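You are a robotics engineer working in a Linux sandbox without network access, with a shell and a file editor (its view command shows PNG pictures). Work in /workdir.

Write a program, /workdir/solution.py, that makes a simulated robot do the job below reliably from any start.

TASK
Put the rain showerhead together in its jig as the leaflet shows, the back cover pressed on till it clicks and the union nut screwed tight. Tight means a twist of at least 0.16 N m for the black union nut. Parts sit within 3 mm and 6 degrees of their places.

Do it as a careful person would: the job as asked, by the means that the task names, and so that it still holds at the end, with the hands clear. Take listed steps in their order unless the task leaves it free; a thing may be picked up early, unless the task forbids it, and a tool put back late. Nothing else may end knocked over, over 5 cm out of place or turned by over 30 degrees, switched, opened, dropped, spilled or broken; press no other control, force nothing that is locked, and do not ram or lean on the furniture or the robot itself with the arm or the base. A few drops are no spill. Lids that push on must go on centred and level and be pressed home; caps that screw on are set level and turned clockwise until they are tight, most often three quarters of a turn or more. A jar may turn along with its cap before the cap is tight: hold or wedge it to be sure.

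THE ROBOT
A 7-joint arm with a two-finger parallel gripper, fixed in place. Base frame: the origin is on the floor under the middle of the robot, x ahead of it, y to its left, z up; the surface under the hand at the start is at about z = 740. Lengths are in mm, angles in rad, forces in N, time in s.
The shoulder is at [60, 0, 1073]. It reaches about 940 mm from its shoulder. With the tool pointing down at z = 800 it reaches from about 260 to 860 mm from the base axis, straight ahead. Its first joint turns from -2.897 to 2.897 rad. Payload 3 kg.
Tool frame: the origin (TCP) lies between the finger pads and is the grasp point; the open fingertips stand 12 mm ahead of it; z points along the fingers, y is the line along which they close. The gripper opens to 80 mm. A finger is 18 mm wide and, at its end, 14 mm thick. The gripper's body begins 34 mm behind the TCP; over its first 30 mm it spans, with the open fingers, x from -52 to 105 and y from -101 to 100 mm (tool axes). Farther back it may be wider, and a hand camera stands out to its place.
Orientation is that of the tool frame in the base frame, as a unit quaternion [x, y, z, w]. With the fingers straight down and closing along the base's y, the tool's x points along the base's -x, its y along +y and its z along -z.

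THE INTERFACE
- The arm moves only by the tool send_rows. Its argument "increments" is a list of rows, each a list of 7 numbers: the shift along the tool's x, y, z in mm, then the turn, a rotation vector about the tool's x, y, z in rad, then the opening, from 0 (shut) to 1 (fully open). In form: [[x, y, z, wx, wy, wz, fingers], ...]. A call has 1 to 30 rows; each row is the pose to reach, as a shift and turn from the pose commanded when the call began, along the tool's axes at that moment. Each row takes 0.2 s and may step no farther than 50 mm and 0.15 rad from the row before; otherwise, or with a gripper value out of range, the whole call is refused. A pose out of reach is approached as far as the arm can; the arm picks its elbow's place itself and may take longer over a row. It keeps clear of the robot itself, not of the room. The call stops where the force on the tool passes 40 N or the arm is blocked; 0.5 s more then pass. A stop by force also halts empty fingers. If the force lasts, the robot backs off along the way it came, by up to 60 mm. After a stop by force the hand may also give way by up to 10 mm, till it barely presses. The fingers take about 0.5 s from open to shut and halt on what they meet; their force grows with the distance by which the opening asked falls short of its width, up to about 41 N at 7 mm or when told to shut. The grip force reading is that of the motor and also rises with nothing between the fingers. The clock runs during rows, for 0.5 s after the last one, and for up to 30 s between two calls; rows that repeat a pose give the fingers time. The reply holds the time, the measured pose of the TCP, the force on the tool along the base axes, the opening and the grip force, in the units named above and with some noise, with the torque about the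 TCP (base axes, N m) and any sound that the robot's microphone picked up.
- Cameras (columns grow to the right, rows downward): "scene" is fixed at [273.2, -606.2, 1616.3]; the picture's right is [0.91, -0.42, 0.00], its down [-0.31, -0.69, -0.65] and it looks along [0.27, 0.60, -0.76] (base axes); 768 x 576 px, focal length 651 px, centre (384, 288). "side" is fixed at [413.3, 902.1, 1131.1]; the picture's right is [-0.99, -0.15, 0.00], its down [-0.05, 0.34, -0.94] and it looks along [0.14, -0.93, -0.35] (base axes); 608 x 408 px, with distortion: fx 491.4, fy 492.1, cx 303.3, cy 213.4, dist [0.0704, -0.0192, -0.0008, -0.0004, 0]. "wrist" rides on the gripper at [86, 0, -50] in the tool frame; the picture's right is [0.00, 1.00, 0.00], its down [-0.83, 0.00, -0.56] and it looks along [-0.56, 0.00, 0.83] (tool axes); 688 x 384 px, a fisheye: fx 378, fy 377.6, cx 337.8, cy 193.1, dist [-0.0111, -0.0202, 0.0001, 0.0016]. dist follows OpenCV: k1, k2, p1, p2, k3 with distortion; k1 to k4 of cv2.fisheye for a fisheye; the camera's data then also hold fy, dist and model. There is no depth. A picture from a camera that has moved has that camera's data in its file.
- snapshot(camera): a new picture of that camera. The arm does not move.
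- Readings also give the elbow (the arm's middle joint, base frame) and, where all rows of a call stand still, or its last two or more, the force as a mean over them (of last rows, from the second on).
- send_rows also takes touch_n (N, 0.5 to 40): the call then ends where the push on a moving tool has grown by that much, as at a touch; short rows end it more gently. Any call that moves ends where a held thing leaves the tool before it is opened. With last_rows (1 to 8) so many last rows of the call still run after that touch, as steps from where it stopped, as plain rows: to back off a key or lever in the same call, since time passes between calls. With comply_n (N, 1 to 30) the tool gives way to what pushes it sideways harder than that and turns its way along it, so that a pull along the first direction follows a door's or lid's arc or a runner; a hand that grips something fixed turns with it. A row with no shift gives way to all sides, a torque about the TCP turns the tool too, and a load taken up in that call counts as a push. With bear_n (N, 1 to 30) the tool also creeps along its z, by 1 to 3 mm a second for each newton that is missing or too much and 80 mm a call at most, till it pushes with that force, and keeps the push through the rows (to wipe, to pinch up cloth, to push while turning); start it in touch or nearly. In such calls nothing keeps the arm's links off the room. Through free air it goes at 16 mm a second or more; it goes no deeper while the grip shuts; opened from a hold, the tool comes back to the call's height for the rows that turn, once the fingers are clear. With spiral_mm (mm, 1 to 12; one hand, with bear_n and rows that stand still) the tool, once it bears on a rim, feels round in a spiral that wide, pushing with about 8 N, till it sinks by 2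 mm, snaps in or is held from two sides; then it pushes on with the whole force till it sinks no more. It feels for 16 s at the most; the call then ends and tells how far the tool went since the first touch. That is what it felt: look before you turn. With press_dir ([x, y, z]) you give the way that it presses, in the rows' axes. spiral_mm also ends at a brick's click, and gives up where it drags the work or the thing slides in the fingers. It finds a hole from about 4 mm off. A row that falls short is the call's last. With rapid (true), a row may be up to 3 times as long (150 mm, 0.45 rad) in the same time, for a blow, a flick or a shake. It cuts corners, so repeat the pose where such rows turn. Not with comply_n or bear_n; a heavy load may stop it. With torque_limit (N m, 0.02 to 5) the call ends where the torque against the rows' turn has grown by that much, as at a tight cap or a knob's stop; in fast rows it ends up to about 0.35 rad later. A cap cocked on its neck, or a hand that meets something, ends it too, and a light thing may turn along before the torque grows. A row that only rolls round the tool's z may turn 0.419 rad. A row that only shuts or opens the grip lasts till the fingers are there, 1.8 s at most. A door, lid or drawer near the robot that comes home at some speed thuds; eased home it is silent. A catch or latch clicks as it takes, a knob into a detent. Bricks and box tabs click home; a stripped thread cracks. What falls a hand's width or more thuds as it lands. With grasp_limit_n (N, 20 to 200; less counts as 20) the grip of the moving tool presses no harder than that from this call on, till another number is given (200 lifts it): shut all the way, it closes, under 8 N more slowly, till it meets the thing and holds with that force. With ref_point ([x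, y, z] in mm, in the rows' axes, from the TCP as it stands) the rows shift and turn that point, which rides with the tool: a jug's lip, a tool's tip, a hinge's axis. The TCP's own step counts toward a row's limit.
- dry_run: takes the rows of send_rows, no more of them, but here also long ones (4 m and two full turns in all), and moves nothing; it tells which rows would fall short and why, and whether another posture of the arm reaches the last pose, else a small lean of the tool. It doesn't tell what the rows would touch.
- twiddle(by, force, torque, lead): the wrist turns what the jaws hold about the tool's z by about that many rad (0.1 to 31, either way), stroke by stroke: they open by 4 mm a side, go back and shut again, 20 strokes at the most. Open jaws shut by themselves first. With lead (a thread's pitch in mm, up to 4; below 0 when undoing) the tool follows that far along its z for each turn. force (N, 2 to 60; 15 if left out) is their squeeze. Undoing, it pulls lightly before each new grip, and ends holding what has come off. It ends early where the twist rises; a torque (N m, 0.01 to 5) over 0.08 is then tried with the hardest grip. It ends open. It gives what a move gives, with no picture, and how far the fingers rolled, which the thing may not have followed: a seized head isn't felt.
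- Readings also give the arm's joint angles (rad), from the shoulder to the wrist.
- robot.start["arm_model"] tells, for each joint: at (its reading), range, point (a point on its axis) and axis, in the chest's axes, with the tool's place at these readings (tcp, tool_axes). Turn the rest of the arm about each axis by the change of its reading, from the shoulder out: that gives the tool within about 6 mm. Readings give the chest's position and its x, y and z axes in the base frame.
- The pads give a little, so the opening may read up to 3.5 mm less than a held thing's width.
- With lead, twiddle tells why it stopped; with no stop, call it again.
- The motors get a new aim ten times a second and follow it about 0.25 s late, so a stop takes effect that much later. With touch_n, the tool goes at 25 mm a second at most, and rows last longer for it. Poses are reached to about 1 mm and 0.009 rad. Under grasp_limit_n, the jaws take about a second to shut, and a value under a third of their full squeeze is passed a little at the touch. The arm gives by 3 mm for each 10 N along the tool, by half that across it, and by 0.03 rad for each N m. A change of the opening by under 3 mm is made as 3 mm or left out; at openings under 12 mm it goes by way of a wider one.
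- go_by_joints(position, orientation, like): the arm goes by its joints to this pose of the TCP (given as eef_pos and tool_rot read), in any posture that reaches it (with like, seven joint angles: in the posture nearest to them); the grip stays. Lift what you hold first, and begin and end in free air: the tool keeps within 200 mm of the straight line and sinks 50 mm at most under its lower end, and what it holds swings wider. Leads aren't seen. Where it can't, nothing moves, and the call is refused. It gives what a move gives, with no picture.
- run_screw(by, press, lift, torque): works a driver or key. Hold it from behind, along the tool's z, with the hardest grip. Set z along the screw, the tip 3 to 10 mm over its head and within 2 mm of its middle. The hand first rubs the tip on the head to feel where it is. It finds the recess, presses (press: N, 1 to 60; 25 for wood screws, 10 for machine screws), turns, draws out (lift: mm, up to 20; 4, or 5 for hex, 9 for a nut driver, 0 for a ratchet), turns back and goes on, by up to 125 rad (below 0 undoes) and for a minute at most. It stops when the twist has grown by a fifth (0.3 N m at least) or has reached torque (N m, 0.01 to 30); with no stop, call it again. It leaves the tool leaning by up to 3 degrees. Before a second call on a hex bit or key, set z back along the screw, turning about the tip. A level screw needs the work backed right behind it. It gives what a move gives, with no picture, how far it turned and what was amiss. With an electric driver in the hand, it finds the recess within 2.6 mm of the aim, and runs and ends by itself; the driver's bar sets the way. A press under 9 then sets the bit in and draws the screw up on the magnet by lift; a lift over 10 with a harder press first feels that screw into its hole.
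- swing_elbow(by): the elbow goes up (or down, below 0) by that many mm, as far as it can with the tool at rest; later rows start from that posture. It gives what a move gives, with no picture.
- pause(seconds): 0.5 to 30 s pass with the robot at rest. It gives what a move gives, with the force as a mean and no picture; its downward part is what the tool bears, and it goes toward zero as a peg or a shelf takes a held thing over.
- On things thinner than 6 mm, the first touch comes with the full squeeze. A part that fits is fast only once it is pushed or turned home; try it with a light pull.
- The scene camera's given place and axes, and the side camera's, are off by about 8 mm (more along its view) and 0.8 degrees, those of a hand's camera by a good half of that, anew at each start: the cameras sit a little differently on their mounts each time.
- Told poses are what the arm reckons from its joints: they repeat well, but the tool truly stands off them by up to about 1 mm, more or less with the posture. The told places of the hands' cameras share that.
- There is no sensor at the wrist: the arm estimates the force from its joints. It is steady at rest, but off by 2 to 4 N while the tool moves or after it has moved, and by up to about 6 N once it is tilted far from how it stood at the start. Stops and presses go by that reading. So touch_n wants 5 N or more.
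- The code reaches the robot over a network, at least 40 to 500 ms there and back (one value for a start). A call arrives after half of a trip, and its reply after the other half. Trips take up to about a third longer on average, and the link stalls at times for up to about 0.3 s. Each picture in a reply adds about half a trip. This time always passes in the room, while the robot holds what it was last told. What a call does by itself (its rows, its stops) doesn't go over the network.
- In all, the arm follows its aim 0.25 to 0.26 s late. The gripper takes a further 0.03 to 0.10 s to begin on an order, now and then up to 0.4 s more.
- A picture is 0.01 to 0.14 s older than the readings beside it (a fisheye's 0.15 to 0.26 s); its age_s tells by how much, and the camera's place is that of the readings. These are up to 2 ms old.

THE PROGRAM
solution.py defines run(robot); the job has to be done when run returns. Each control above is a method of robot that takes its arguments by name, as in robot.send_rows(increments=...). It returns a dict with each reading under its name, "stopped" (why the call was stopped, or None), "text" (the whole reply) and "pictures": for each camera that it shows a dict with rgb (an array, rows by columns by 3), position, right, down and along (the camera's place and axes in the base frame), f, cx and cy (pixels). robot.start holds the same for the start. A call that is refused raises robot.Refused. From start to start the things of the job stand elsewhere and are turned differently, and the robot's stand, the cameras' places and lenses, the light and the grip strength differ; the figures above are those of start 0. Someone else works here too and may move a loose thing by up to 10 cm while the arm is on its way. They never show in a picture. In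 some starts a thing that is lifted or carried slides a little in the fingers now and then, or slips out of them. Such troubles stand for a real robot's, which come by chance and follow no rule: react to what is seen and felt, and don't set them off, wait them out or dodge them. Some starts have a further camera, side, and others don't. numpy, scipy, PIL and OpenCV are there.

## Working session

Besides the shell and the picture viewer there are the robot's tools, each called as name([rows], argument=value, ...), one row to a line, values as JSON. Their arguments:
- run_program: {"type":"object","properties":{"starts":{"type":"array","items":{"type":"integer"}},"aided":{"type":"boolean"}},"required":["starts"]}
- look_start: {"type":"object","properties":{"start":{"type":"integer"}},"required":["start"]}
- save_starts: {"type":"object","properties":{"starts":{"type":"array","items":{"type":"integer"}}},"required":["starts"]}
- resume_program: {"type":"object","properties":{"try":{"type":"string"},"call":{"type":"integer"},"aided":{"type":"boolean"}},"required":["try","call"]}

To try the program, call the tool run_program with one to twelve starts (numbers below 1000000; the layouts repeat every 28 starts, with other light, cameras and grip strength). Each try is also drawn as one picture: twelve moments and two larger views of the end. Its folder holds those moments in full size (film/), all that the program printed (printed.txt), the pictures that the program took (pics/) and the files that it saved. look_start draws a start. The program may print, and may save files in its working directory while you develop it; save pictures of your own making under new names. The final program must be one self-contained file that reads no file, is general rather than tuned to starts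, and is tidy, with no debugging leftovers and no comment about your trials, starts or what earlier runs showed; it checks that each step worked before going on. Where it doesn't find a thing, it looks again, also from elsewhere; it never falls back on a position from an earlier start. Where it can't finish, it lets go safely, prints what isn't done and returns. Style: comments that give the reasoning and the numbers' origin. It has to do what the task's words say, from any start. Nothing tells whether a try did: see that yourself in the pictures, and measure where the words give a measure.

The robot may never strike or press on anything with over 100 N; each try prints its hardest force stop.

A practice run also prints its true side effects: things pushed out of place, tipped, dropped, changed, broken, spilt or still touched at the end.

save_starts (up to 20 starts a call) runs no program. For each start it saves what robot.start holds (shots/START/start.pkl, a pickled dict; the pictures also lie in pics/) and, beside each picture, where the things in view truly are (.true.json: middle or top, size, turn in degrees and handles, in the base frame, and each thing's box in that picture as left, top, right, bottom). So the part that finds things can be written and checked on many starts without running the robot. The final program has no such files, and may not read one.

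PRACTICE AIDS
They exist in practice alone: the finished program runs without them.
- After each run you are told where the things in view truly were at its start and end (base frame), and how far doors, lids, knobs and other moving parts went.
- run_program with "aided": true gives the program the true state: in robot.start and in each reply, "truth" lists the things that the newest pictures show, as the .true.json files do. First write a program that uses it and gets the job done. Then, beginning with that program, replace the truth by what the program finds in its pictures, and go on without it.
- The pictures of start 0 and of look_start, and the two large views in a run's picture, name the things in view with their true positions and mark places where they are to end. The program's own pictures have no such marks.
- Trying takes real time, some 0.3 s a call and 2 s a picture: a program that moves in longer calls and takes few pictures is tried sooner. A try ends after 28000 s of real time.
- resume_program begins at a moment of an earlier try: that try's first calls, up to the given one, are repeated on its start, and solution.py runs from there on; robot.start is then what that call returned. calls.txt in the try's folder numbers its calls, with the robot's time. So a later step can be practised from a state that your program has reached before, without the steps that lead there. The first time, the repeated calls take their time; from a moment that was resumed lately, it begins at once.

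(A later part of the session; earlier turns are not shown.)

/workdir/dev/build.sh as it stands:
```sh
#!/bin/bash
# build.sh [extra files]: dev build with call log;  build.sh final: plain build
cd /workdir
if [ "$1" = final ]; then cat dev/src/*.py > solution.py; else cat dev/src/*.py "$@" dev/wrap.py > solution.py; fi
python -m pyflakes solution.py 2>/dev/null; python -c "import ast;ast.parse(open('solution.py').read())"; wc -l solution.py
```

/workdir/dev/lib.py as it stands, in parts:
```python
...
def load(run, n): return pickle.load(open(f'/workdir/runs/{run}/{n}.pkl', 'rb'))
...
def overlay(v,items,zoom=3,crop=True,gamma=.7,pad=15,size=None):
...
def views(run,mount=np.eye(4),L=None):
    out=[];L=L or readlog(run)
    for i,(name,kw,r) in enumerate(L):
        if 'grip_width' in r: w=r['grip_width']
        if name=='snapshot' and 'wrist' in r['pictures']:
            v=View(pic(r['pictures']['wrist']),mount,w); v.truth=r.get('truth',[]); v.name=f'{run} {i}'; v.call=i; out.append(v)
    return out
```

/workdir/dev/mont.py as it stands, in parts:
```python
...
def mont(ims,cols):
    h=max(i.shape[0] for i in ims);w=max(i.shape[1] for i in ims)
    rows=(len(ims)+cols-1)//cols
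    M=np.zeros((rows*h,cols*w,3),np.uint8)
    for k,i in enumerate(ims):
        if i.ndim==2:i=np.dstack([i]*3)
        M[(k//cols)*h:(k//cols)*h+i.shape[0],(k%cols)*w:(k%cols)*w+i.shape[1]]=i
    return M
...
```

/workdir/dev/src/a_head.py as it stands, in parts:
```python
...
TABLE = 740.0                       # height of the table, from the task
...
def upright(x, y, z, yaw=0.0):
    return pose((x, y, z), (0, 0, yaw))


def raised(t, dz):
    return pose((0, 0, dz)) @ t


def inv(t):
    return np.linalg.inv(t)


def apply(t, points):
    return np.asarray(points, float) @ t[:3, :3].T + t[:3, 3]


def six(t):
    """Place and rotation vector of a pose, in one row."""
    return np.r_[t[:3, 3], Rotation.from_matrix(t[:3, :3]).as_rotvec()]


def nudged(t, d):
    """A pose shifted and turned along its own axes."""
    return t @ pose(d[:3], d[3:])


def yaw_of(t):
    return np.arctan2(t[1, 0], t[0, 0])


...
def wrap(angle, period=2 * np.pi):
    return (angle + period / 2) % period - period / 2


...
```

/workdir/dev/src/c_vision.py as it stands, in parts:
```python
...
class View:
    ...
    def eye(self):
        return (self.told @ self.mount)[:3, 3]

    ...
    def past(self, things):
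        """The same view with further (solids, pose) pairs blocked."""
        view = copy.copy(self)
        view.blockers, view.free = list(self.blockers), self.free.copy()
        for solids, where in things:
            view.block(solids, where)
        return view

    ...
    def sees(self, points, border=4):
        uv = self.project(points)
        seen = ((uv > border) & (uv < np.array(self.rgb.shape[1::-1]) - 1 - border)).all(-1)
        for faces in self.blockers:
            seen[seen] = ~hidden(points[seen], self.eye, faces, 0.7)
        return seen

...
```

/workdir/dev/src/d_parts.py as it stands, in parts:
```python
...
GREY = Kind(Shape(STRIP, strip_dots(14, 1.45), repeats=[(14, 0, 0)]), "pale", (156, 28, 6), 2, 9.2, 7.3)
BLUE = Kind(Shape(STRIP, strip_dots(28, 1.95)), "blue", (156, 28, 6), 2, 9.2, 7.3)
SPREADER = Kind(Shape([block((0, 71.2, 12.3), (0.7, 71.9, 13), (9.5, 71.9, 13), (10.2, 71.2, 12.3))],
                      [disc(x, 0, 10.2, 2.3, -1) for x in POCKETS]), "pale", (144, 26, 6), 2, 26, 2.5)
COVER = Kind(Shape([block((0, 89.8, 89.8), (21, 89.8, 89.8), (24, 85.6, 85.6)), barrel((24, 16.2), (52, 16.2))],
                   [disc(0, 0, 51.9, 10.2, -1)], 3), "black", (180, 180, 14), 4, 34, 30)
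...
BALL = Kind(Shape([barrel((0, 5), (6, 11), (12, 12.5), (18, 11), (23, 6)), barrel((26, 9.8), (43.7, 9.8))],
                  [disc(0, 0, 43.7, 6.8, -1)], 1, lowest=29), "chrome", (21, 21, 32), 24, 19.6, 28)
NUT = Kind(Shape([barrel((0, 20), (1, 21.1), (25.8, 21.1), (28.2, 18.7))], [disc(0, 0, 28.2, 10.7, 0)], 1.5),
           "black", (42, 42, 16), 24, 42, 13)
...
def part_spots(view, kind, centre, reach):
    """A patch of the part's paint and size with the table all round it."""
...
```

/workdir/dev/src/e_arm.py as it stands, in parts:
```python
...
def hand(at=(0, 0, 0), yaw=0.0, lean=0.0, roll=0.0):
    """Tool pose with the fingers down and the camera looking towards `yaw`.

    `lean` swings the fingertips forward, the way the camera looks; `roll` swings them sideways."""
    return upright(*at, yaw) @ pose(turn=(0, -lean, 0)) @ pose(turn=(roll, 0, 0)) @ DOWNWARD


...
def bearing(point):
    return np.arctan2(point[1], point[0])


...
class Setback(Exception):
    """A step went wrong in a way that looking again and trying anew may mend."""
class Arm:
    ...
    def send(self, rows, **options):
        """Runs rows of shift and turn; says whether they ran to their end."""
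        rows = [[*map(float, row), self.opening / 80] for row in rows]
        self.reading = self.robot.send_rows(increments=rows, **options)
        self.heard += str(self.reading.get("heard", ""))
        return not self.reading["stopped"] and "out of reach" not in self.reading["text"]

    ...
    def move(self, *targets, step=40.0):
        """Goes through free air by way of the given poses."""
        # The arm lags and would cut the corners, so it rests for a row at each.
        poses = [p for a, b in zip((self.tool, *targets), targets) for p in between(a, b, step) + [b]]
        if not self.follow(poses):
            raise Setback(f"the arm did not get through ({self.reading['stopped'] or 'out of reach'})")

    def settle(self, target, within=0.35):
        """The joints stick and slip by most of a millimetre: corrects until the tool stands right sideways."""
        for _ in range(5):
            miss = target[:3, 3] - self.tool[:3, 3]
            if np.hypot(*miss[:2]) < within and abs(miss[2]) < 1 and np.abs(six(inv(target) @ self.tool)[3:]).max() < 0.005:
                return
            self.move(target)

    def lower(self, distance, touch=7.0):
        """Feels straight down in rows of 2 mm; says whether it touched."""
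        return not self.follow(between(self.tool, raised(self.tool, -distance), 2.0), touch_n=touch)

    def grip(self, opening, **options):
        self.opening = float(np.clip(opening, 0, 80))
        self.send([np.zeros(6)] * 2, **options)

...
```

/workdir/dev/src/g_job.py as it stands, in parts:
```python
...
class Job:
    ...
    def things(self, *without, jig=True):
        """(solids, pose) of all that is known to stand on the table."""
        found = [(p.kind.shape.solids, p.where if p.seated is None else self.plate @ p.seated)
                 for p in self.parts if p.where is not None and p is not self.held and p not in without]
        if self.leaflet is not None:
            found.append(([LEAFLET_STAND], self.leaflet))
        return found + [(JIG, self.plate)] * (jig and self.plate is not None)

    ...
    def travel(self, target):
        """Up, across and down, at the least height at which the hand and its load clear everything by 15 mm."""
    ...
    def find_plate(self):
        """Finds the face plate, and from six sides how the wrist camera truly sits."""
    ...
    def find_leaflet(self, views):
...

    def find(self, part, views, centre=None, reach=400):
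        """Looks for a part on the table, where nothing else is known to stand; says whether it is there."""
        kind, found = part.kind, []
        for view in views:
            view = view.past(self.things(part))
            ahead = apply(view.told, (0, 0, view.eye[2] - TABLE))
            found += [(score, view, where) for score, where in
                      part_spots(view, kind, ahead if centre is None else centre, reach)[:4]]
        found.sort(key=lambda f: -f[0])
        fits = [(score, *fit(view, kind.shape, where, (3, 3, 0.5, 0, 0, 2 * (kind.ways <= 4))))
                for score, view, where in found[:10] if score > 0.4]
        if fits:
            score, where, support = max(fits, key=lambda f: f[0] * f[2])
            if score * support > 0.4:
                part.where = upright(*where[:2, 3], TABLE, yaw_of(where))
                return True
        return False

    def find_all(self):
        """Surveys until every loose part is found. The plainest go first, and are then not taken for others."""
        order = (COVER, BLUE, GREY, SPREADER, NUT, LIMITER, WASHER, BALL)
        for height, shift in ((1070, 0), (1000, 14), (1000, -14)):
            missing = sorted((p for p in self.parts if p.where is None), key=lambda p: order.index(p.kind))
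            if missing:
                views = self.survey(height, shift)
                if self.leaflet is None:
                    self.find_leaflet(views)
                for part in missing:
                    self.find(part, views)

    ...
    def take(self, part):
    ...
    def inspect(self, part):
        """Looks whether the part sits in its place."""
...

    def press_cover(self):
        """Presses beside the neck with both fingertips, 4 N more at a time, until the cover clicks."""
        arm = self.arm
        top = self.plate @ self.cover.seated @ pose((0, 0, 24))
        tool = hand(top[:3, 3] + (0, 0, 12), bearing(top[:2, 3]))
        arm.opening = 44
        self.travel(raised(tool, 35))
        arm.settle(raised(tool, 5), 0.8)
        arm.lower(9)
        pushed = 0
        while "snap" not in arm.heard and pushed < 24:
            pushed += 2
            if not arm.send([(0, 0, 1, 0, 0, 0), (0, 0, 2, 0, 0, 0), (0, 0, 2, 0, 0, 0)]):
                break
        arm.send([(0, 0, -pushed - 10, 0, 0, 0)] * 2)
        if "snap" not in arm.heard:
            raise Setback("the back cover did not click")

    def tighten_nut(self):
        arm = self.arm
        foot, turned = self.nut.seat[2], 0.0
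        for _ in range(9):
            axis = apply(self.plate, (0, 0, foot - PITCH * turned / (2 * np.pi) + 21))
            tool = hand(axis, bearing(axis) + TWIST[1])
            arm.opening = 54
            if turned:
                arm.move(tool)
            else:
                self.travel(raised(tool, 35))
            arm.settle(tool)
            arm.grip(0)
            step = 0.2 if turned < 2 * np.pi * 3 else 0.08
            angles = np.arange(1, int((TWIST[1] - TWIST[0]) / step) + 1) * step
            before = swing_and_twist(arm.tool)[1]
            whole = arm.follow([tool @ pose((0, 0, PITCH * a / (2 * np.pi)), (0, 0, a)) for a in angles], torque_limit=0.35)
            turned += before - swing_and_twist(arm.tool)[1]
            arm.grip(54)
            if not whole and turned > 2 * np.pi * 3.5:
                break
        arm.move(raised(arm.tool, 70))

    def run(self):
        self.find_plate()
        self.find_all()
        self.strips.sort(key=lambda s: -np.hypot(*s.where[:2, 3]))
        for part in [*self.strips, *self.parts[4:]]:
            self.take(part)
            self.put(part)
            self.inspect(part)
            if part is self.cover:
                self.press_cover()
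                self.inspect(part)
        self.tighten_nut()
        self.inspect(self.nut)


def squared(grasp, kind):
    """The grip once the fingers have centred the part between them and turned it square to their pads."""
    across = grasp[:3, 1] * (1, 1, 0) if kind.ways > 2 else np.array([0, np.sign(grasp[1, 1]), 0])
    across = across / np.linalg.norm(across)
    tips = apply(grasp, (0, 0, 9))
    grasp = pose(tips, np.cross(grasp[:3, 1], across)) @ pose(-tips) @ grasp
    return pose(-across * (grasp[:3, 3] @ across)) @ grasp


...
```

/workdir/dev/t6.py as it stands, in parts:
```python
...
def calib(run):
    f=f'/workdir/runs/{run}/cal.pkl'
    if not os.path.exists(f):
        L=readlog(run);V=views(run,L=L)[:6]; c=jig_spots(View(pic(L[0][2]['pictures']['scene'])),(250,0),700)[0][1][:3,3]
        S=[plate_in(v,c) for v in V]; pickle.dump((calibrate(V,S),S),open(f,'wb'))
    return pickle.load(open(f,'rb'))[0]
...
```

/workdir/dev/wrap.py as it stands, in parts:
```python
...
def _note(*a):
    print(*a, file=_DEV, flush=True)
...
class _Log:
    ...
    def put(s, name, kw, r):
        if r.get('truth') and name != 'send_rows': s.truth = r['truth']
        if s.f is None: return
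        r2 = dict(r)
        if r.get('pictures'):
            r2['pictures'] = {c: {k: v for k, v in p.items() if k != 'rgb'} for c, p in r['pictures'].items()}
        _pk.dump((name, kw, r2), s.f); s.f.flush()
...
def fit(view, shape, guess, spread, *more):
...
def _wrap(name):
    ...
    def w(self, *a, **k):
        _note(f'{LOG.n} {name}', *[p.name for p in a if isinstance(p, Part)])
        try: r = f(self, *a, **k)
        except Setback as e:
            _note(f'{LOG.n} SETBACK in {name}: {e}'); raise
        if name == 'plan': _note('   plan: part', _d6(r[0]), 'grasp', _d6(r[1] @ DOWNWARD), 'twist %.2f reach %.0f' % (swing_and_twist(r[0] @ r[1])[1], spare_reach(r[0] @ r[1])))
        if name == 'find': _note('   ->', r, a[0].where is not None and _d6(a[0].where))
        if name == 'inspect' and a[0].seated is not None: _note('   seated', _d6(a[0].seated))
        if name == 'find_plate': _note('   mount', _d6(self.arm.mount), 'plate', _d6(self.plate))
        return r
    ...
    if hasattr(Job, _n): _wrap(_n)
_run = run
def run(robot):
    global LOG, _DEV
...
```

```bash
cd /workdir; python - <<'E'
import re
p='dev/src/g_job.py'; s=open(p).read()
a=s.index("    def press_cover(self):"); b=s.index("    def tighten_nut(self):")
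s=s[:a]+'''    def press_cover(self):
        """Presses on the neck with shut fingers, 4 N more at a time, until the cover clicks.

        The push has to be in the middle: pressed beside the neck, the cover clicks but springs off again."""
        arm = self.arm
        top = apply(self.plate @ self.cover.seated, (0, 0, 53))
        tool = hand(top + (0, 0, 12), bearing(top))
        arm.grip(0)
        self.travel(raised(tool, 12))
        arm.settle(raised(tool, 5), 0.8)
        arm.lower(9)
        arm.heard, pushed = "", 0
        while "snap" not in arm.heard and pushed < 24:
            pushed += 2
            if not arm.send([(0, 0, 1, 0, 0, 0), (0, 0, 2, 0, 0, 0), (0, 0, 2, 0, 0, 0)]):
                pushed = 0
                break
        arm.send([(0, 0, -k, 0, 0, 0) for k in range(2, pushed + 12, 2)])
        if "snap" not in arm.heard or "pop" in arm.heard:
            raise Setback("the back cover did not click")

'''+s[b:]
a=s.index("    def find(self, part, views"); b=s.index("    def find_all(self):")
s=s[:a]+'''    def find(self, part, views, centre=None, reach=400):
        """Looks for a part on the table, where nothing else is known to stand; says whether it is there."""
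        kind, found, tried, best = part.kind, [], [], (0.35, None)
        for view in views:
            view = view.past(self.things(part))
            ahead = apply(view.told, (0, 0, view.eye[2] - TABLE))
            found += [(score, view, where) for score, where in
                      part_spots(view, kind, ahead if centre is None else centre, reach)[:4]]
        for score, view, guess in sorted(found, key=lambda f: -f[0])[:14]:
            if score < best[0]:
                break
            spread = (3, 3, 0.5, 0, 0, 2 * (kind.ways <= 4))
            where, support = fit(view, kind.shape, guess, spread)
            # The grey strips and the white spreader differ little but for their holes.
            rival = {GREY: SPREADER, SPREADER: GREY}.get(kind)
            if score * support > best[0] and not (rival and fit(view, rival.shape, guess, spread)[1] > support):
                best = score * support, where
        if best[1] is not None:
            part.where = upright(*best[1][:2, 3], TABLE, yaw_of(best[1]))
        return best[1] is not None

'''.replace("kind, found, tried, best = part.kind, [], [], (0.35, None)","kind, found, best = part.kind, [], (0.35, None)")+s[b:]
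a=s.index("    def run(self):"); b=s.index("def squared(")
s=s[:a]+'''    def recover(self):
        arm, part = self.arm, self.held
        if part:
            if abs(arm.width - part.kind.width) < 4.5:
                raise RuntimeError("still held")
            self.held = part.where = None
        arm.move(raised(arm.tool, 50))

    def install(self, part):
        self.take(part)
        self.put(part)
        self.inspect(part)

    def attempt(self, step, *parts):
        for _ in range(3):
            try:
                return step(*parts)
            except Setback as setback:
                print(setback)
                self.recover()
        raise Setback("gave up")

    def run(self):
        if self.plate is None:
            self.find_plate()
            self.find_all()
        self.strips.sort(key=lambda s: -np.hypot(*s.where[:2, 3]))
        for part in [*self.strips, *self.parts[4:]]:
            if part.seated is None:
                self.attempt(self.install, part)
                if part is self.cover:
                    self.attempt(self.press_cover)
                    self.inspect(part)
        self.tighten_nut()
        self.inspect(self.nut)


'''+s[b:]
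open(p,'w').write(s)
p='dev/src/e_arm.py'; s=open(p).read()
a=s.index("    def settle("); b=s.index("    def lower(")
s=s[:a]+'''    def settle(self, target, within=0.35):
        """The joints stick and slip by most of a millimetre: corrects until the tool stands right sideways."""
        for attempt in range(8):
            miss = six(inv(self.tool) @ target)
            shift = target[:3, 3] - self.tool[:3, 3]
            if np.hypot(*shift[:2]) < within + 0.05 * attempt and abs(shift[2]) < 1 and np.abs(miss[3:]).max() < 0.006:
                return
            # A full correction of a small miss tends to overshoot.
            self.move(target if np.linalg.norm(shift) > 3 else nudged(self.tool, 0.7 * miss))

'''+s[b:]
open(p,'w').write(s)
p='dev/wrap.py'; s=open(p).read()
s=s.replace("""        _note(f'{LOG.n} {name}', *[p.name for p in a if isinstance(p, Part)])
""","""        _note(f'{LOG.n} {name}', *[p.name for p in a if isinstance(p, Part)])
        if LOG.f is not None:
            st = dict(plate=self.plate, leaflet=self.leaflet, grasp=self.grasp, held=self.held and self.held.name,
                      arm={k: v for k, v in vars(self.arm).items() if k in ('mount', 'bias', 'opening')},
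                      parts={p.name: {k: v for k, v in vars(p).items() if k in ('where', 'seated', 'seat')} for p in self.parts})
            with open('states.pkl', 'ab') as sf: _pk.dump((LOG.n, name, st), sf)
""")
s=s.replace("_run = run\n","""def restore(robot, run, call):
    job = Job(robot); best = None
    with open(f'/workdir/runs/{run}/states.pkl', 'rb') as sf:
        try:
            while 1:
                n, name, st = _pk.load(sf)
                if n <= call: best = st
        except EOFError: pass
    job.plate, job.leaflet, job.grasp = best['plate'], best['leaflet'], best['grasp']
    vars(job.arm).update(best['arm'])
    for p in job.parts:
        vars(p).update(best['parts'][p.name])
        if p.name == best['held']: job.held = p
    return job
_run = run
""")
open(p,'w').write(s)
E
cat dev/t7.py; dev/build.sh
```

```text
exec(open('/workdir/dev/t6.py').read().split("if __name__")[0])
class Fake: start={'grip_width':80}
for run in sorted(glob.glob('runs/012_*'))[int(sys.argv[1]):int(sys.argv[2])]:
    run=run[5:]; m,plate,e=calib(run); V=views(run,m)[6:]
    T=list({tuple(t['centre']):t for v in V for t in v.truth}.values())
    j=Job(Fake); j.plate=upright(*plate[:3,3],yaw_of(plate)); j.survey=lambda *a:V
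    t0=time.time(); j.find_all(); print(run,round(time.time()-t0),'leaflet',deg6(j.leaflet))
    for p in j.parts:
        if p.where is None: print('  MISSING',p.name); continue
        t=min(T,key=lambda t:np.hypot(*(p.where[:2,3]-t['centre'][:2]))); d=np.hypot(*(p.where[:2,3]-t['centre'][:2]))
        t0=time.time()
        try: w,g=j.plan(p); tool=w@g; s=f'grasp {deg6(g@DOWNWARD).round()} reach {spare_reach(tool):.0f} body {Room(j.things()).clearance(apply(tool,BODY)):.1f} fing {Room(j.things(p)).clearance(apply(tool,finger_points(j.opening_for(p)))):.1f}'
        except Setback as e: s=str(e)
        if d>5 or np.abs(deg6(g@DOWNWARD)[3:]).max()>1 or 'reach' not in s[:60] or t['name'].split()[0] not in p.name+' white'*(p.kind is SPREADER)+' shower'*(p.kind is COVER)+' green'*(p.kind is LIMITER)+' red'*(p.kind is WASHER)+' chrome'*(p.kind is BALL)+' black'*(p.kind is NUT):
            print(f'  {p.name}: {t["name"].split()[0]} {d:.1f}',s,round(time.time()-t0,1))
        p.seated=upright(*p.seat)
1192 solution.py
```

```bash
cd /workdir; export OMP_NUM_THREADS=1 OPENBLAS_NUM_THREADS=1; (timeout 560 python dev/t7.py 0 4 > /tmp/a.txt 2>&1 &) ; timeout 560 python dev/t7.py 4 8 > /tmp/b.txt 2>&1; sleep 15; cat /tmp/a.txt /tmp/b.txt
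```

```text
012_start16 36 leaflet [827.79   8.71 739.5    0.    -0.24   0.47]
  blue strip 3: blue 1.1 grasp [-44.   0.  21.  14.   0.   0.] reach 128 body 2.4 fing 0.1 4.5
  spreader: white 3.0 grasp [-42.   0.  16.   0. -12.   0.] reach 92 body 0.0 fing 30.0 0.4
  back cover: shower 0.6 grasp [  0.   0.  44.   0. -18.   0.] reach 29 body 17.7 fing 30.0 0.3
012_start19 36 leaflet [546.81 693.74 741.13   0.25  -0.65  41.31]
  grey strip 1: grey 5.8 grasp [ 0.  0. 19.  0.  0.  0.] reach 157 body 28.1 fing 30.0 0.1
  grey strip 4: grey 1.4 grasp [  0.   0.  21. -14.   0.   0.] reach 13 body 10.2 fing 30.0 2.2
  ball joint: chrome 20.6 grasp [ 0.  0. 40.  0.  0.  0.] reach 29 body 29.0 fing 11.8 0.0
012_start2 36 leaflet [835.69  28.9  741.82   0.01  -0.22   6.08]
  grey strip 4: grey 5.1 grasp [-44.   0.  21. -10.  -6.  -1.] reach 103 body 3.8 fing 7.0 3.5
  flow limiter: green 2.4 grasp [  0.   0.  19.   0. -18.   0.] reach 15 body 19.5 fing 30.0 0.1
012_start21 33 leaflet [825.56   4.49 741.4    0.    -0.19   2.66]
  blue strip 3: blue 1.0 grasp [-44.   0.  21.  18.   0.   0.] reach 140 body 4.7 fing 18.7 4.2
  back cover: shower 1.7 grasp [  0.   0.  45.  -4. -30. -15.] reach 18 body 15.7 fing 30.0 0.6
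012_start23 51 leaflet [587.7  596.69 741.39  -0.     0.01  55.3 ]
  MISSING grey strip 4
  back cover: shower 1.3 grasp [  0.   0.  44.   2. -18.  15.] reach 17 body 17.7 fing 30.0 0.3
012_start25 37 leaflet [ 593.84 -603.7   740.92   -0.13   -0.31  -46.9 ]
  grey strip 4: grey 3.6 grasp [-44.   0.  21.  18.   0.   0.] reach 97 body 6.9 fing 24.6 4.8
  back cover: shower 0.8 grasp [ 0.  0. 43.  0. -6.  0.] reach 16 body 22.4 fing 30.0 0.1
012_start26 33 leaflet [866.97  64.93 741.15  -0.    -0.27   0.11]
  blue strip 2: blue 1.9 grasp [-44.   0.  22. -14. -12.  -1.] reach 10 body 29.9 fing 30.0 2.5
012_start6 35 leaflet [861.01 201.13 740.26  -0.     0.08   0.04]
  grey strip 4: grey 1.5 grasp [-44.   0.  22.  -5. -12.  -1.] reach 13 body 10.0 fing 30.0 1.5
```

```bash
cd /workdir; cat > dev/t9.py <<'E'
exec(open('/workdir/dev/t6.py').read().split("if __name__")[0])
class Fake: start={'grip_width':80}
run=sys.argv[1]; m,plate,e=calib(run); V=views(run,m)[6:]
T=list({tuple(t['centre']):t for v in V for t in v.truth}.values())
j=Job(Fake); j.plate=upright(*plate[:3,3],yaw_of(plate)); j.find_leaflet(V)
ims=[]
for t in T:
    if t['name'].split()[0] not in sys.argv[2]: continue
    kind=GREY if 'grey' in t['name'] else SPREADER if 'white' in t['name'] else BALL
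    print(t['name'],t['centre'],t['yaw'])
    for v in V:
        v2=v.past(j.things())
        if not v2.sees(np.array([t['centre']]))[0]: continue
        sp=part_spots(v2,kind,t['centre'],20)
        if not sp: print('  ',v.call,'no spot'); continue
        sc,g=sp[0]; spread=(3,3,.5,0,0,2*(kind.ways<=4))
        w,s=fit(v2,kind.shape,g,spread)
        r=fit(v2,(SPREADER if kind is GREY else GREY).shape,g,spread)[1] if kind is not BALL else 0
        print('  ',v.call,'dist %.0f score %.2f sup %.2f rival %.2f'%(np.linalg.norm(v.eye-t['centre']),sc,s,r),(g[:2,3]-t['centre'][:2]),(w[:2,3]-t['centre'][:2]))
        ims.append(overlay(v2,[(kind.shape,w)],size=(330,240),pad=25))
cv2.imwrite('/workdir/dev/o.png',mont(ims,4))
E
python dev/t9.py 012_start23 "grey white"; cat dev/mont.py
```

```text
grey nozzle strip [261.0, 458.0, 747.0] -42.0
   20 dist 460 score 0.99 sup 0.42 rival 0.32 [-2.25 -2.25] [ 2.66 -0.35]
   22 dist 451 score 1.00 sup 0.88 rival 0.52 [ 1.75 -2.25] [ 0.27 -1.32]
   24 dist 631 score 0.95 sup 0.52 rival 0.55 [ 5.75 -2.25] [-24.52  31.61]
grey nozzle strip [281.0, 838.0, 747.0] 12.0
   16 dist 626 score 0.99 sup 0.43 rival 0.58 [ 1.75 -2.25] [0.19 6.02]
   18 dist 492 score 1.00 sup 0.35 rival 0.40 [ 1.75 -2.25] [1.97 1.31]
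   22 dist 725 score 0.96 sup 0.45 rival 0.52 [ 1.75 -2.25] [19.98  9.34]
white water spreader [162.0, 646.0, 745.0] -31.0
   16 dist 545 score 0.98 sup 0.79 rival 0.34 [-0.16  3.84] [-0.79  1.41]
   18 dist 392 score 0.98 sup 1.00 rival 0.26 [-0.16 -0.16] [-0.05 -0.1 ]
   20 dist 503 score 0.99 sup 0.98 rival 0.38 [ 3.84 -0.16] [ 1.36 -1.4 ]
   22 dist 583 score 1.00 sup 0.74 rival 0.34 [-0.16 -0.16] [0.49 0.95]
import pickle,cv2,numpy as np,sys
def mont(ims,cols):
    h=max(i.shape[0] for i in ims);w=max(i.shape[1] for i in ims)
    rows=(len(ims)+cols-1)//cols
    M=np.zeros((rows*h,cols*w,3),np.uint8)
    for k,i in enumerate(ims):
        if i.ndim==2:i=np.dstack([i]*3)
        M[(k//cols)*h:(k//cols)*h+i.shape[0],(k%cols)*w:(k%cols)*w+i.shape[1]]=i
    return M
if __name__=='__main__':
  for j,rng in enumerate([range(0,6),range(6,12),range(12,18),range(18,24),range(24,28)]):
    ims=[]
    for k in rng:
        s=pickle.load(open(f'shots/{k}/start.pkl','rb'))
        im=s['pictures']['scene']['rgb'][:,:,::-1].copy()
        cv2.putText(im,str(k),(10,30),0,1,(0,255,255),2)
        ims.append(im)
    cv2.imwrite(f'dev/m{j}.jpg',mont(ims,3),[1,92])
```

View /workdir/dev/o.png

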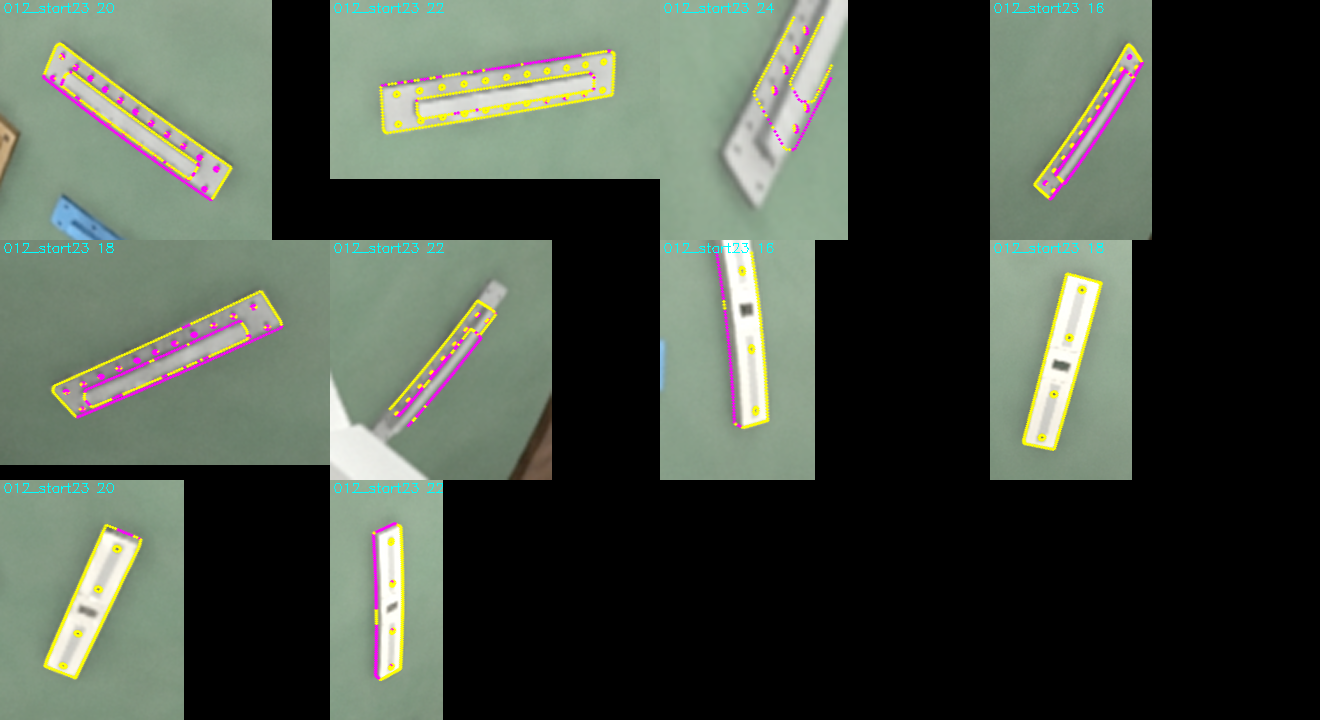

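```bash
cd /workdir; python - <<'E'
p='dev/src/g_job.py'; s=open(p).read()
a=s.index("    def find(self, part, views"); b=s.index("    def find_all(self):")
s=s[:a]+'''    def find(self, part, views, centre=None, reach=400):
        """Looks for a part on the table, where nothing else is known to stand; says whether it is there."""
        kind, found, best = part.kind, [], (0.35, None)
        for view in views:
            view = view.past(self.things(part))
            ahead = apply(view.told, (0, 0, view.eye[2] - TABLE))
            found += [(score, view, where) for score, where in
                      part_spots(view, kind, ahead if centre is None else centre, reach)[:4]]
        for score, view, guess in sorted(found, key=lambda f: -f[0])[:14]:
            if score < best[0]:
                break
            spread = (3, 3, 0.5, 0, 0, 2 * (kind.ways <= 4))
            where, support = fit(view, kind.shape, guess, spread)
            # From afar a grey strip's holes are too small to see, so it is told by not being the spreader.
            if kind is GREY and fit(view, SPREADER.shape, guess, spread)[1] > 0.7:
                continue
            score *= (1 + support) / 2 if kind is GREY else support
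            if score > best[0] and (kind is not SPREADER or support > 0.7):
                best = score, where if support > 0.6 else guess
        if best[1] is not None:
            part.where = upright(*best[1][:2, 3], TABLE, yaw_of(best[1]))
        return best[1] is not None

'''+s[b:]
s=s.replace("order = (COVER, BLUE, GREY, SPREADER, NUT","order = (COVER, BLUE, SPREADER, GREY, NUT")
open(p,'w').write(s)
E
export OMP_NUM_THREADS=1 OPENBLAS_NUM_THREADS=1; (timeout 560 python dev/t7.py 0 4 > /tmp/a.txt 2>&1 &) ; timeout 560 python dev/t7.py 4 8 > /tmp/b.txt 2>&1; sleep 15; cat /tmp/a.txt /tmp/b.txt | cut -c1-50; dev/build.sh
```

```text
012_start16 35 leaflet [827.79   8.71 739.5    0. 
  blue strip 3: blue 1.1 grasp [-44.   0.  21.  14
  spreader: white 3.0 grasp [-42.   0.  16.   0. -
  back cover: shower 0.6 grasp [  0.   0.  44.   0
012_start19 35 leaflet [546.81 693.74 741.13   0.2
  grey strip 1: grey 5.8 grasp [ 0.  0. 19.  0.  0
  grey strip 4: grey 1.4 grasp [  0.   0.  21. -14
  ball joint: chrome 19.2 grasp [ 0.  0. 40.  0.  
012_start2 32 leaflet [835.69  28.9  741.82   0.01
  grey strip 4: grey 2.1 grasp [-22.   0.  20. -10
  flow limiter: green 2.4 grasp [  0.   0.  19.   
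012_start21 36 leaflet [825.56   4.49 741.4    0. 
  blue strip 3: blue 1.0 grasp [-44.   0.  21.  18
  back cover: shower 1.7 grasp [  0.   0.  45.  -4
012_start23 34 leaflet [587.7  596.69 741.39  -0. 
  grey strip 4: grey 2.4 grasp [-44.   0.  23.  10
  back cover: shower 1.3 grasp [  0.   0.  44.   2
012_start25 33 leaflet [ 593.84 -603.7   740.92   
  grey strip 4: grey 0.5 grasp [-44.   0.  22.  14
  back cover: shower 0.8 grasp [ 0.  0. 43.  0. -6
012_start26 32 leaflet [866.97  64.93 741.15  -0. 
  blue strip 2: blue 1.9 grasp [-44.   0.  22. -14
012_start6 35 leaflet [861.01 201.13 740.26  -0.  
  grey strip 4: grey 1.5 grasp [-44.   0.  22.  -5
1194 solution.py
```

run_program(starts=[1,2,3,4,5,6], aided=true)

```text
start 1: the program ran to its end; ended at 270 s after 159 calls; force stops 0; side effects: rain strip0 is still touched; picture: runs/019_start1/film.png
truly, at the start (base frame, mm): grey nozzle strip middle [470.0, 409.0, 747.0], turned 67.0 degrees; blue nozzle strip middle [653.0, 433.0, 747.0], turned -92.0 degrees; blue nozzle strip middle [572.0, 418.0, 747.0], turned -97.0 degrees; grey nozzle strip middle [731.0, 404.0, 747.0], turned 80.0 degrees; white water spreader middle [629.0, 593.0, 745.0], turned 59.0 degrees; green flow limiter middle [652.0, 15.0, 746.0], turned 162.0 degrees; red strainer washer middle [588.0, 39.0, 745.0], turned -140.0 degrees; chrome ball joint middle [578.0, -14.0, 762.0], turned 90.0 degrees; shower back cover middle [850.0, -46.0, 766.0], turned -78.0 degrees; black union nut middle [470.0, 198.0, 754.0], turned -174.0 degrees; shower face plate middle [643.0, 206.0, 764.0], turned -90.0 degrees
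truly, at the end (base frame, mm): grey nozzle strip middle [708.0, 205.0, 765.0], turned 90.0 degrees; blue nozzle strip middle [619.0, 207.0, 761.0], turned -90.0 degrees; blue nozzle strip middle [668.0, 206.0, 761.0], turned -90.0 degrees; grey nozzle strip middle [581.0, 206.0, 761.0], turned 90.0 degrees; white water spreader middle [629.0, 593.0, 745.0], turned 59.0 degrees; green flow limiter middle [652.0, 15.0, 746.0], turned 162.0 degrees; red strainer washer middle [588.0, 39.0, 745.0], turned -140.0 degrees; chrome ball joint middle [578.0, -14.0, 762.0], turned 90.0 degrees; shower back cover middle [850.0, -46.0, 766.0], turned -78.0 degrees; black union nut middle [470.0, 198.0, 754.0], turned -174.0 degrees; shower face plate middle [643.0, 207.0, 764.0], turned -90.0 degrees; showerhead leaflet middle [903.0, 351.0, 873.0], turned -92.0 degrees
the grey strip 1 does not go in
RuntimeError: still held

start 2: the program ran to its end; ended at 455 s after 238 calls; force stops 1, the hardest at 41 N; side effects: rain ball is still touched; picture: runs/019_start2/film.png
truly, at the start (base frame, mm): grey nozzle strip middle [421.0, 250.0, 747.0], turned 90.0 degrees; blue nozzle strip middle [687.0, 124.0, 747.0], turned -94.0 degrees; blue nozzle strip middle [557.0, 105.0, 747.0], turned 64.0 degrees; grey nozzle strip middle [778.0, -9.0, 747.0], turned 93.0 degrees; white water spreader middle [548.0, 327.0, 745.0], turned 134.0 degrees; green flow limiter middle [853.0, -277.0, 746.0], turned -74.0 degrees; red strainer washer middle [454.0, -274.0, 745.0], turned 30.0 degrees; chrome ball joint middle [493.0, -405.0, 762.0], turned 132.0 degrees; shower back cover middle [683.0, -301.0, 766.0], turned -177.0 degrees; black union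 nut middle [478.0, -153.0, 754.0], turned -159.0 degrees; shower face plate middle [643.0, -94.0, 764.0], turned -90.0 degrees
truly, at the end (base frame, mm): grey nozzle strip middle [706.0, -94.0, 761.0], turned 90.0 degrees; blue nozzle strip middle [668.0, -94.0, 761.0], turned -90.0 degrees; blue nozzle strip middle [619.0, -94.0, 761.0], turned 90.0 degrees; grey nozzle strip middle [581.0, -94.0, 761.0], turned 90.0 degrees; white water spreader middle [644.0, -93.0, 774.0], turned 90.0 degrees; green flow limiter middle [643.0, -94.0, 792.0], turned -59.0 degrees; red strainer washer middle [643.0, -93.0, 803.0], turned 57.0 degrees; chrome ball joint middle [493.0, -405.0, 762.0], turned 132.0 degrees; shower back cover middle [643.0, -94.0, 788.0], turned -180.0 degrees; black union nut middle [478.0, -153.0, 754.0], turned -159.0 degrees; shower face plate middle [643.0, -94.0, 764.0], turned -90.0 degrees
the back cover did not click
the ball joint does not show where it should in the hand
RuntimeError: still held

start 3: the program ran to its end; ended at 381 s after 261 calls; force stops 0; side effects: rain cover is still touched; rain limiter is still touched; picture: runs/019_start3/film.png
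truly, at the start (base frame, mm): grey nozzle strip middle [383.0, 139.0, 747.0], turned 100.0 degrees; blue nozzle strip middle [452.0, -35.0, 747.0], turned 94.0 degrees; blue nozzle strip middle [666.0, 104.0, 747.0], turned -90.0 degrees; grey nozzle strip middle [716.0, 116.0, 747.0], turned -86.0 degrees; white water spreader middle [627.0, 318.0, 745.0], turned -132.0 degrees; green flow limiter middle [487.0, -192.0, 746.0], turned -129.0 degrees; red strainer washer middle [528.0, -405.0, 745.0], turned -70.0 degrees; chrome ball joint middle [767.0, -525.0, 762.0], turned 114.0 degrees; shower back cover middle [661.0, -383.0, 766.0], turned -11.0 degrees; black union nut middle [631.0, -566.0, 754.0], turned -18.0 degrees
truly, at the end (base frame, mm): grey nozzle strip middle [707.0, -144.0, 761.0], turned 90.0 degrees; blue nozzle strip middle [620.0, -144.0, 761.0], turned 90.0 degrees; blue nozzle strip middle [667.0, -144.0, 761.0], turned -90.0 degrees; grey nozzle strip middle [581.0, -144.0, 761.0], turned -90.0 degrees; white water spreader middle [644.0, -144.0, 774.0], turned 91.0 degrees; green flow limiter middle [643.0, -144.0, 818.0], turned -113.0 degrees; red strainer washer middle [528.0, -405.0, 745.0], turned -70.0 degrees; chrome ball joint middle [767.0, -525.0, 762.0], turned 114.0 degrees; shower back cover middle [644.0, -144.0, 789.0], turned 0.0 degrees; black union nut middle [631.0, -566.0, 754.0], turned -18.0 degrees; shower face plate middle [644.0, -144.0, 764.0], turned -90.0 degrees; showerhead leaflet middle [905.0, -17.0, 873.0], turned -83.0 degrees
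the flow limiter does not go in
RuntimeError: still held

start 4: the program ran to its end; ended at 237 s after 145 calls; force stops 0; side effects: rain strip0 is still touched; picture: runs/019_start4/film.png
truly, at the start (base frame, mm): grey nozzle strip middle [477.0, 308.0, 747.0], turned 11.0 degrees; blue nozzle strip middle [664.0, 359.0, 747.0], turned -81.0 degrees; blue nozzle strip middle [595.0, 331.0, 747.0], turned -89.0 degrees; grey nozzle strip middle [754.0, 339.0, 747.0], turned -73.0 degrees; white water spreader middle [555.0, 511.0, 745.0], turned 4.0 degrees; green flow limiter middle [537.0, -168.0, 746.0], turned 103.0 degrees; red strainer washer middle [633.0, -70.0, 745.0], turned 42.0 degrees; chrome ball joint middle [445.0, 137.0, 762.0], turned -77.0 degrees; shower back cover middle [892.0, -150.0, 766.0], turned 149.0 degrees; black union nut middle [467.0, -9.0, 754.0], turned -78.0 degrees; shower face plate middle [643.0, 106.0, 764.0], turned -90.0 degrees
truly, at the end (base frame, mm): grey nozzle strip middle [706.0, 89.0, 769.0], turned 89.0 degrees; blue nozzle strip middle [619.0, 105.0, 761.0], turned -90.0 degrees; blue nozzle strip middle [667.0, 105.0, 761.0], turned -90.0 degrees; grey nozzle strip middle [580.0, 105.0, 761.0], turned 90.0 degrees; white water spreader middle [555.0, 511.0, 745.0], turned 4.0 degrees; green flow limiter middle [537.0, -168.0, 746.0], turned 103.0 degrees; red strainer washer middle [633.0, -70.0, 745.0], turned 42.0 degrees; chrome ball joint middle [445.0, 137.0, 762.0], turned -77.0 degrees; shower back cover middle [892.0, -150.0, 766.0], turned 149.0 degrees; black union nut middle [467.0, -9.0, 754.0], turned -78.0 degrees; shower face plate middle [643.0, 106.0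, 764.0], turned -90.0 degrees; showerhead leaflet middle [938.0, 254.0, 873.0], turned -80.0 degrees
the grey strip 1 does not go in
RuntimeError: still held

start 5: the program ran to its end; ended at 166 s after 73 calls; force stops 0; side effects: none; picture: runs/019_start5/film.png
truly, at the start (base frame, mm): grey nozzle strip middle [313.0, 597.0, 747.0], turned -127.0 degrees; blue nozzle strip middle [241.0, 436.0, 747.0], turned 48.0 degrees; blue nozzle strip middle [431.0, 610.0, 747.0], turned 45.0 degrees; grey nozzle strip middle [362.0, 723.0, 747.0], turned -50.0 degrees; white water spreader middle [201.0, 705.0, 745.0], turned 33.0 degrees; green flow limiter middle [358.0, 431.0, 746.0], turned -140.0 degrees; red strainer washer middle [478.0, 229.0, 745.0], turned -43.0 degrees; chrome ball joint middle [696.0, 138.0, 762.0], turned -153.0 degrees; shower back cover middle [713.0, 299.0, 766.0], turned 45.0 degrees; black union nut middle [677.0, 495.0, 754.0], turned -14.0 degrees
truly, at the end (base frame, mm): grey nozzle strip middle [313.0, 597.0, 747.0], turned -127.0 degrees; blue nozzle strip middle [241.0, 436.0, 747.0], turned 48.0 degrees; blue nozzle strip middle [431.0, 610.0, 747.0], turned 45.0 degrees; grey nozzle strip middle [441.0, 449.0, 767.0], turned -45.0 degrees; white water spreader middle [201.0, 705.0, 745.0], turned 33.0 degrees; green flow limiter middle [358.0, 431.0, 746.0], turned -140.0 degrees; red strainer washer middle [478.0, 229.0, 745.0], turned -43.0 degrees; chrome ball joint middle [696.0, 138.0, 762.0], turned -153.0 degrees; shower back cover middle [713.0, 299.0, 766.0], turned 45.0 degrees; black union nut middle [677.0, 495.0, 754.0], turned -14.0 degrees; shower face plate middle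 [485.0, 493.0, 767.0], turned -45.0 degrees; showerhead leaflet middle [642.0, 766.0, 873.0], turned -39.0 degrees
the hand met something on the way down to the blue strip 3
the hand met something on the way down to the blue strip 3
the hand met something on the way down to the blue strip 3
<run_path>.Setback: gave up

start 6: the program ran to its end; ended at 444 s after 231 calls; force stops 0; side effects: rain ball is still touched; picture: runs/019_start6/film.png
truly, at the start (base frame, mm): grey nozzle strip middle [475.0, 231.0, 747.0], turned -101.0 degrees; blue nozzle strip middle [669.0, 367.0, 747.0], turned -87.0 degrees; blue nozzle strip middle [602.0, 390.0, 747.0], turned -93.0 degrees; grey nozzle strip middle [784.0, 435.0, 747.0], turned -91.0 degrees; white water spreader middle [475.0, 547.0, 745.0], turned -94.0 degrees; green flow limiter middle [540.0, -30.0, 746.0], turned 66.0 degrees; red strainer washer middle [775.0, -269.0, 745.0], turned 154.0 degrees; chrome ball joint middle [549.0, -269.0, 762.0], turned -92.0 degrees; shower back cover middle [691.0, -129.0, 767.0], turned -87.0 degrees; black union nut middle [539.0, -117.0, 754.0], turned -3.0 degrees
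truly, at the end (base frame, mm): grey nozzle strip middle [706.0, 106.0, 761.0], turned -90.0 degrees; blue nozzle strip middle [620.0, 106.0, 761.0], turned -90.0 degrees; blue nozzle strip middle [668.0, 106.0, 761.0], turned -90.0 degrees; grey nozzle strip middle [580.0, 106.0, 761.0], turned -90.0 degrees; white water spreader middle [643.0, 106.0, 774.0], turned -90.0 degrees; green flow limiter middle [643.0, 106.0, 793.0], turned 20.0 degrees; red strainer washer middle [643.0, 106.0, 804.0], turned -172.0 degrees; chrome ball joint middle [549.0, -270.0, 762.0], turned -92.0 degrees; shower back cover middle [643.0, 106.0, 789.0], turned -90.0 degrees; black union nut middle [539.0, -117.0, 754.0], turned -3.0 degrees; shower face plate middle [643.0, 106.0, 764.0], turned -90.0 degrees
the ball joint does not show where it should in the hand
RuntimeError: still held
```

```bash
cd /workdir; cat > dev/tr.sh <<'E'
#!/bin/bash
# tr.sh run from to : trace between two call numbers, shortened
awk -v a=$2 -v b=$3 '{n=$1+0; if ($1 ~ /^[0-9]+$/) c=n; if (c>=a && c<=b) print}' /workdir/runs/$1/dev.txt | sed "s/STOP stopped in row \([0-9]*\): the force on the tool changed.*/TOUCH\1/; s/{'touch_n': 7.0}//; s/\.0\([],]\)/\1/g; s/, /,/g; s/  */ /g; s/<run//g; s/<attempt//; s/<install//; s/ Mz=[-0-9.]*//" | cut -c1-${4:-150}
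E
chmod +x dev/tr.sh; grep -n "put grey strip 1" runs/019_start[14]/dev.txt; dev/tr.sh 019_start1 100 125 | grep -v settle
```

```text
runs/019_start1/dev.txt:156:113 put grey strip 1
runs/019_start4/dev.txt:146:103 put grey strip 1
 101 t=194 lower<put n=5 p=[667.6,185.6,775.1] F=[-0.7,-0.3,-0.2] w=8.7/40.8 TOUCH5
 102 t=195 grip<put n=2 p=[667.5,185.6,775.1] F=[-0.5,-0.5,-0.1] w=12.7/0.0 
 103 t=197 move<put n=3 p=[666.7,184.8,835.5] F=[-0.6,0.9,0.4] w=12.7/0.0 
103 inspect blue strip 2
 104 t=198 move<travel<look_from n=6 p=[643.6,186.6,869] F=[-0.2,-1.9,0] w=12.7/0.1 
 105 FIT measure_head s=0.99 d=[-0.3 -0.5 -0.1 -0.8 -0.1 0] 
 105 FIT inspect s=0.91 d=[-0.6 -0.0 1.7 -0.8 0.2 -0.1] est [666.9,207.6,761.5] true blue [667,206,761] -90.0 0 [754,769]
 seated [-0.6 -24.0 5.7 -0.8 0.2 -0.1]
105 take grey strip 1
105 plan grey strip 1
 plan: part [470.9 410.7 740.0 0.0 0.0 66.8] grasp [0.0 0.0 19.3 0.0 0.0 0] twist 0.45 reach 215
 106 t=203 move<travel<look_from n=13 p=[472.4,410.9,853.4] F=[-0.4,1.4,0] w=21.6/0.0 
 107 FIT follow_up s=0.99 d=[-0.7 1.7 -0.1 -0.0 0.0 -0.1] est [469.1,410.7,747.4] true grey [470,409,747] 67.0 0 [740,755]
 108 t=206 move<travel<look_from n=7 p=[469.2,410.1,794.5] F=[0.1,1.2,0.5] w=21.6/0.1 
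 109 FIT follow_up s=0.98 d=[-0.2 -0.2 0.1 -0.0 0.0 -0] est [469.2,410.5,747.6] true grey [470,409,747] 67.0 0 [740,755]
 111 t=210 lower<take n=7 p=[469.3,410,759.9] F=[-1.5,0.7,1.1] w=21.6/0.1 
 112 t=211 grip<take n=2 p=[469.5,409.9,760.1] F=[-1.3,1.6,1.3] w=8.7/41.2 
 113 FIT check_grip s=0.72 d=[15.5 0.5 -0.7 0.5 -1.9 -0.2] est [474.8,424.9,747.3] true grey [469,409,748] 67.0 0 [740,755]
113 put grey strip 1
 114 t=216 move<travel<put n=15 p=[706,191.2,798.8] F=[-0.3,0.5,0] w=8.7/40.8 
 115 FIT check_grip s=0.77 d=[-0.2 -0.3 -0.0 0.2 0.3 -0.2] est [705.9,207,785.2] true grey [706,190,786] 90.0 2 [776,796]
 115 FIT measure_head s=0.52 d=[0.2 0.0 -0.3 -0.3 0.0 0] 
 122 t=225 lower<put n=5 p=[705.8,192.7,780.2] F=[0.4,-1.9,1.5] w=8.7/40.7 TOUCH3
 123 t=226 move<put n=2 p=[704.9,193,799.7] F=[-1,0.7,0] w=8.7/41.0 
 124 FIT check_grip s=0.82 d=[-14.8 0.2 0.3 0.5 3.2 0.1] est [704.4,194.4,786.5] true grey [705,192,787] 90.0 4 [774,800]
 124 FIT measure_head s=0.51 d=[-0.5 0.1 0.1 -0.3 -0.0 0.1] 
```

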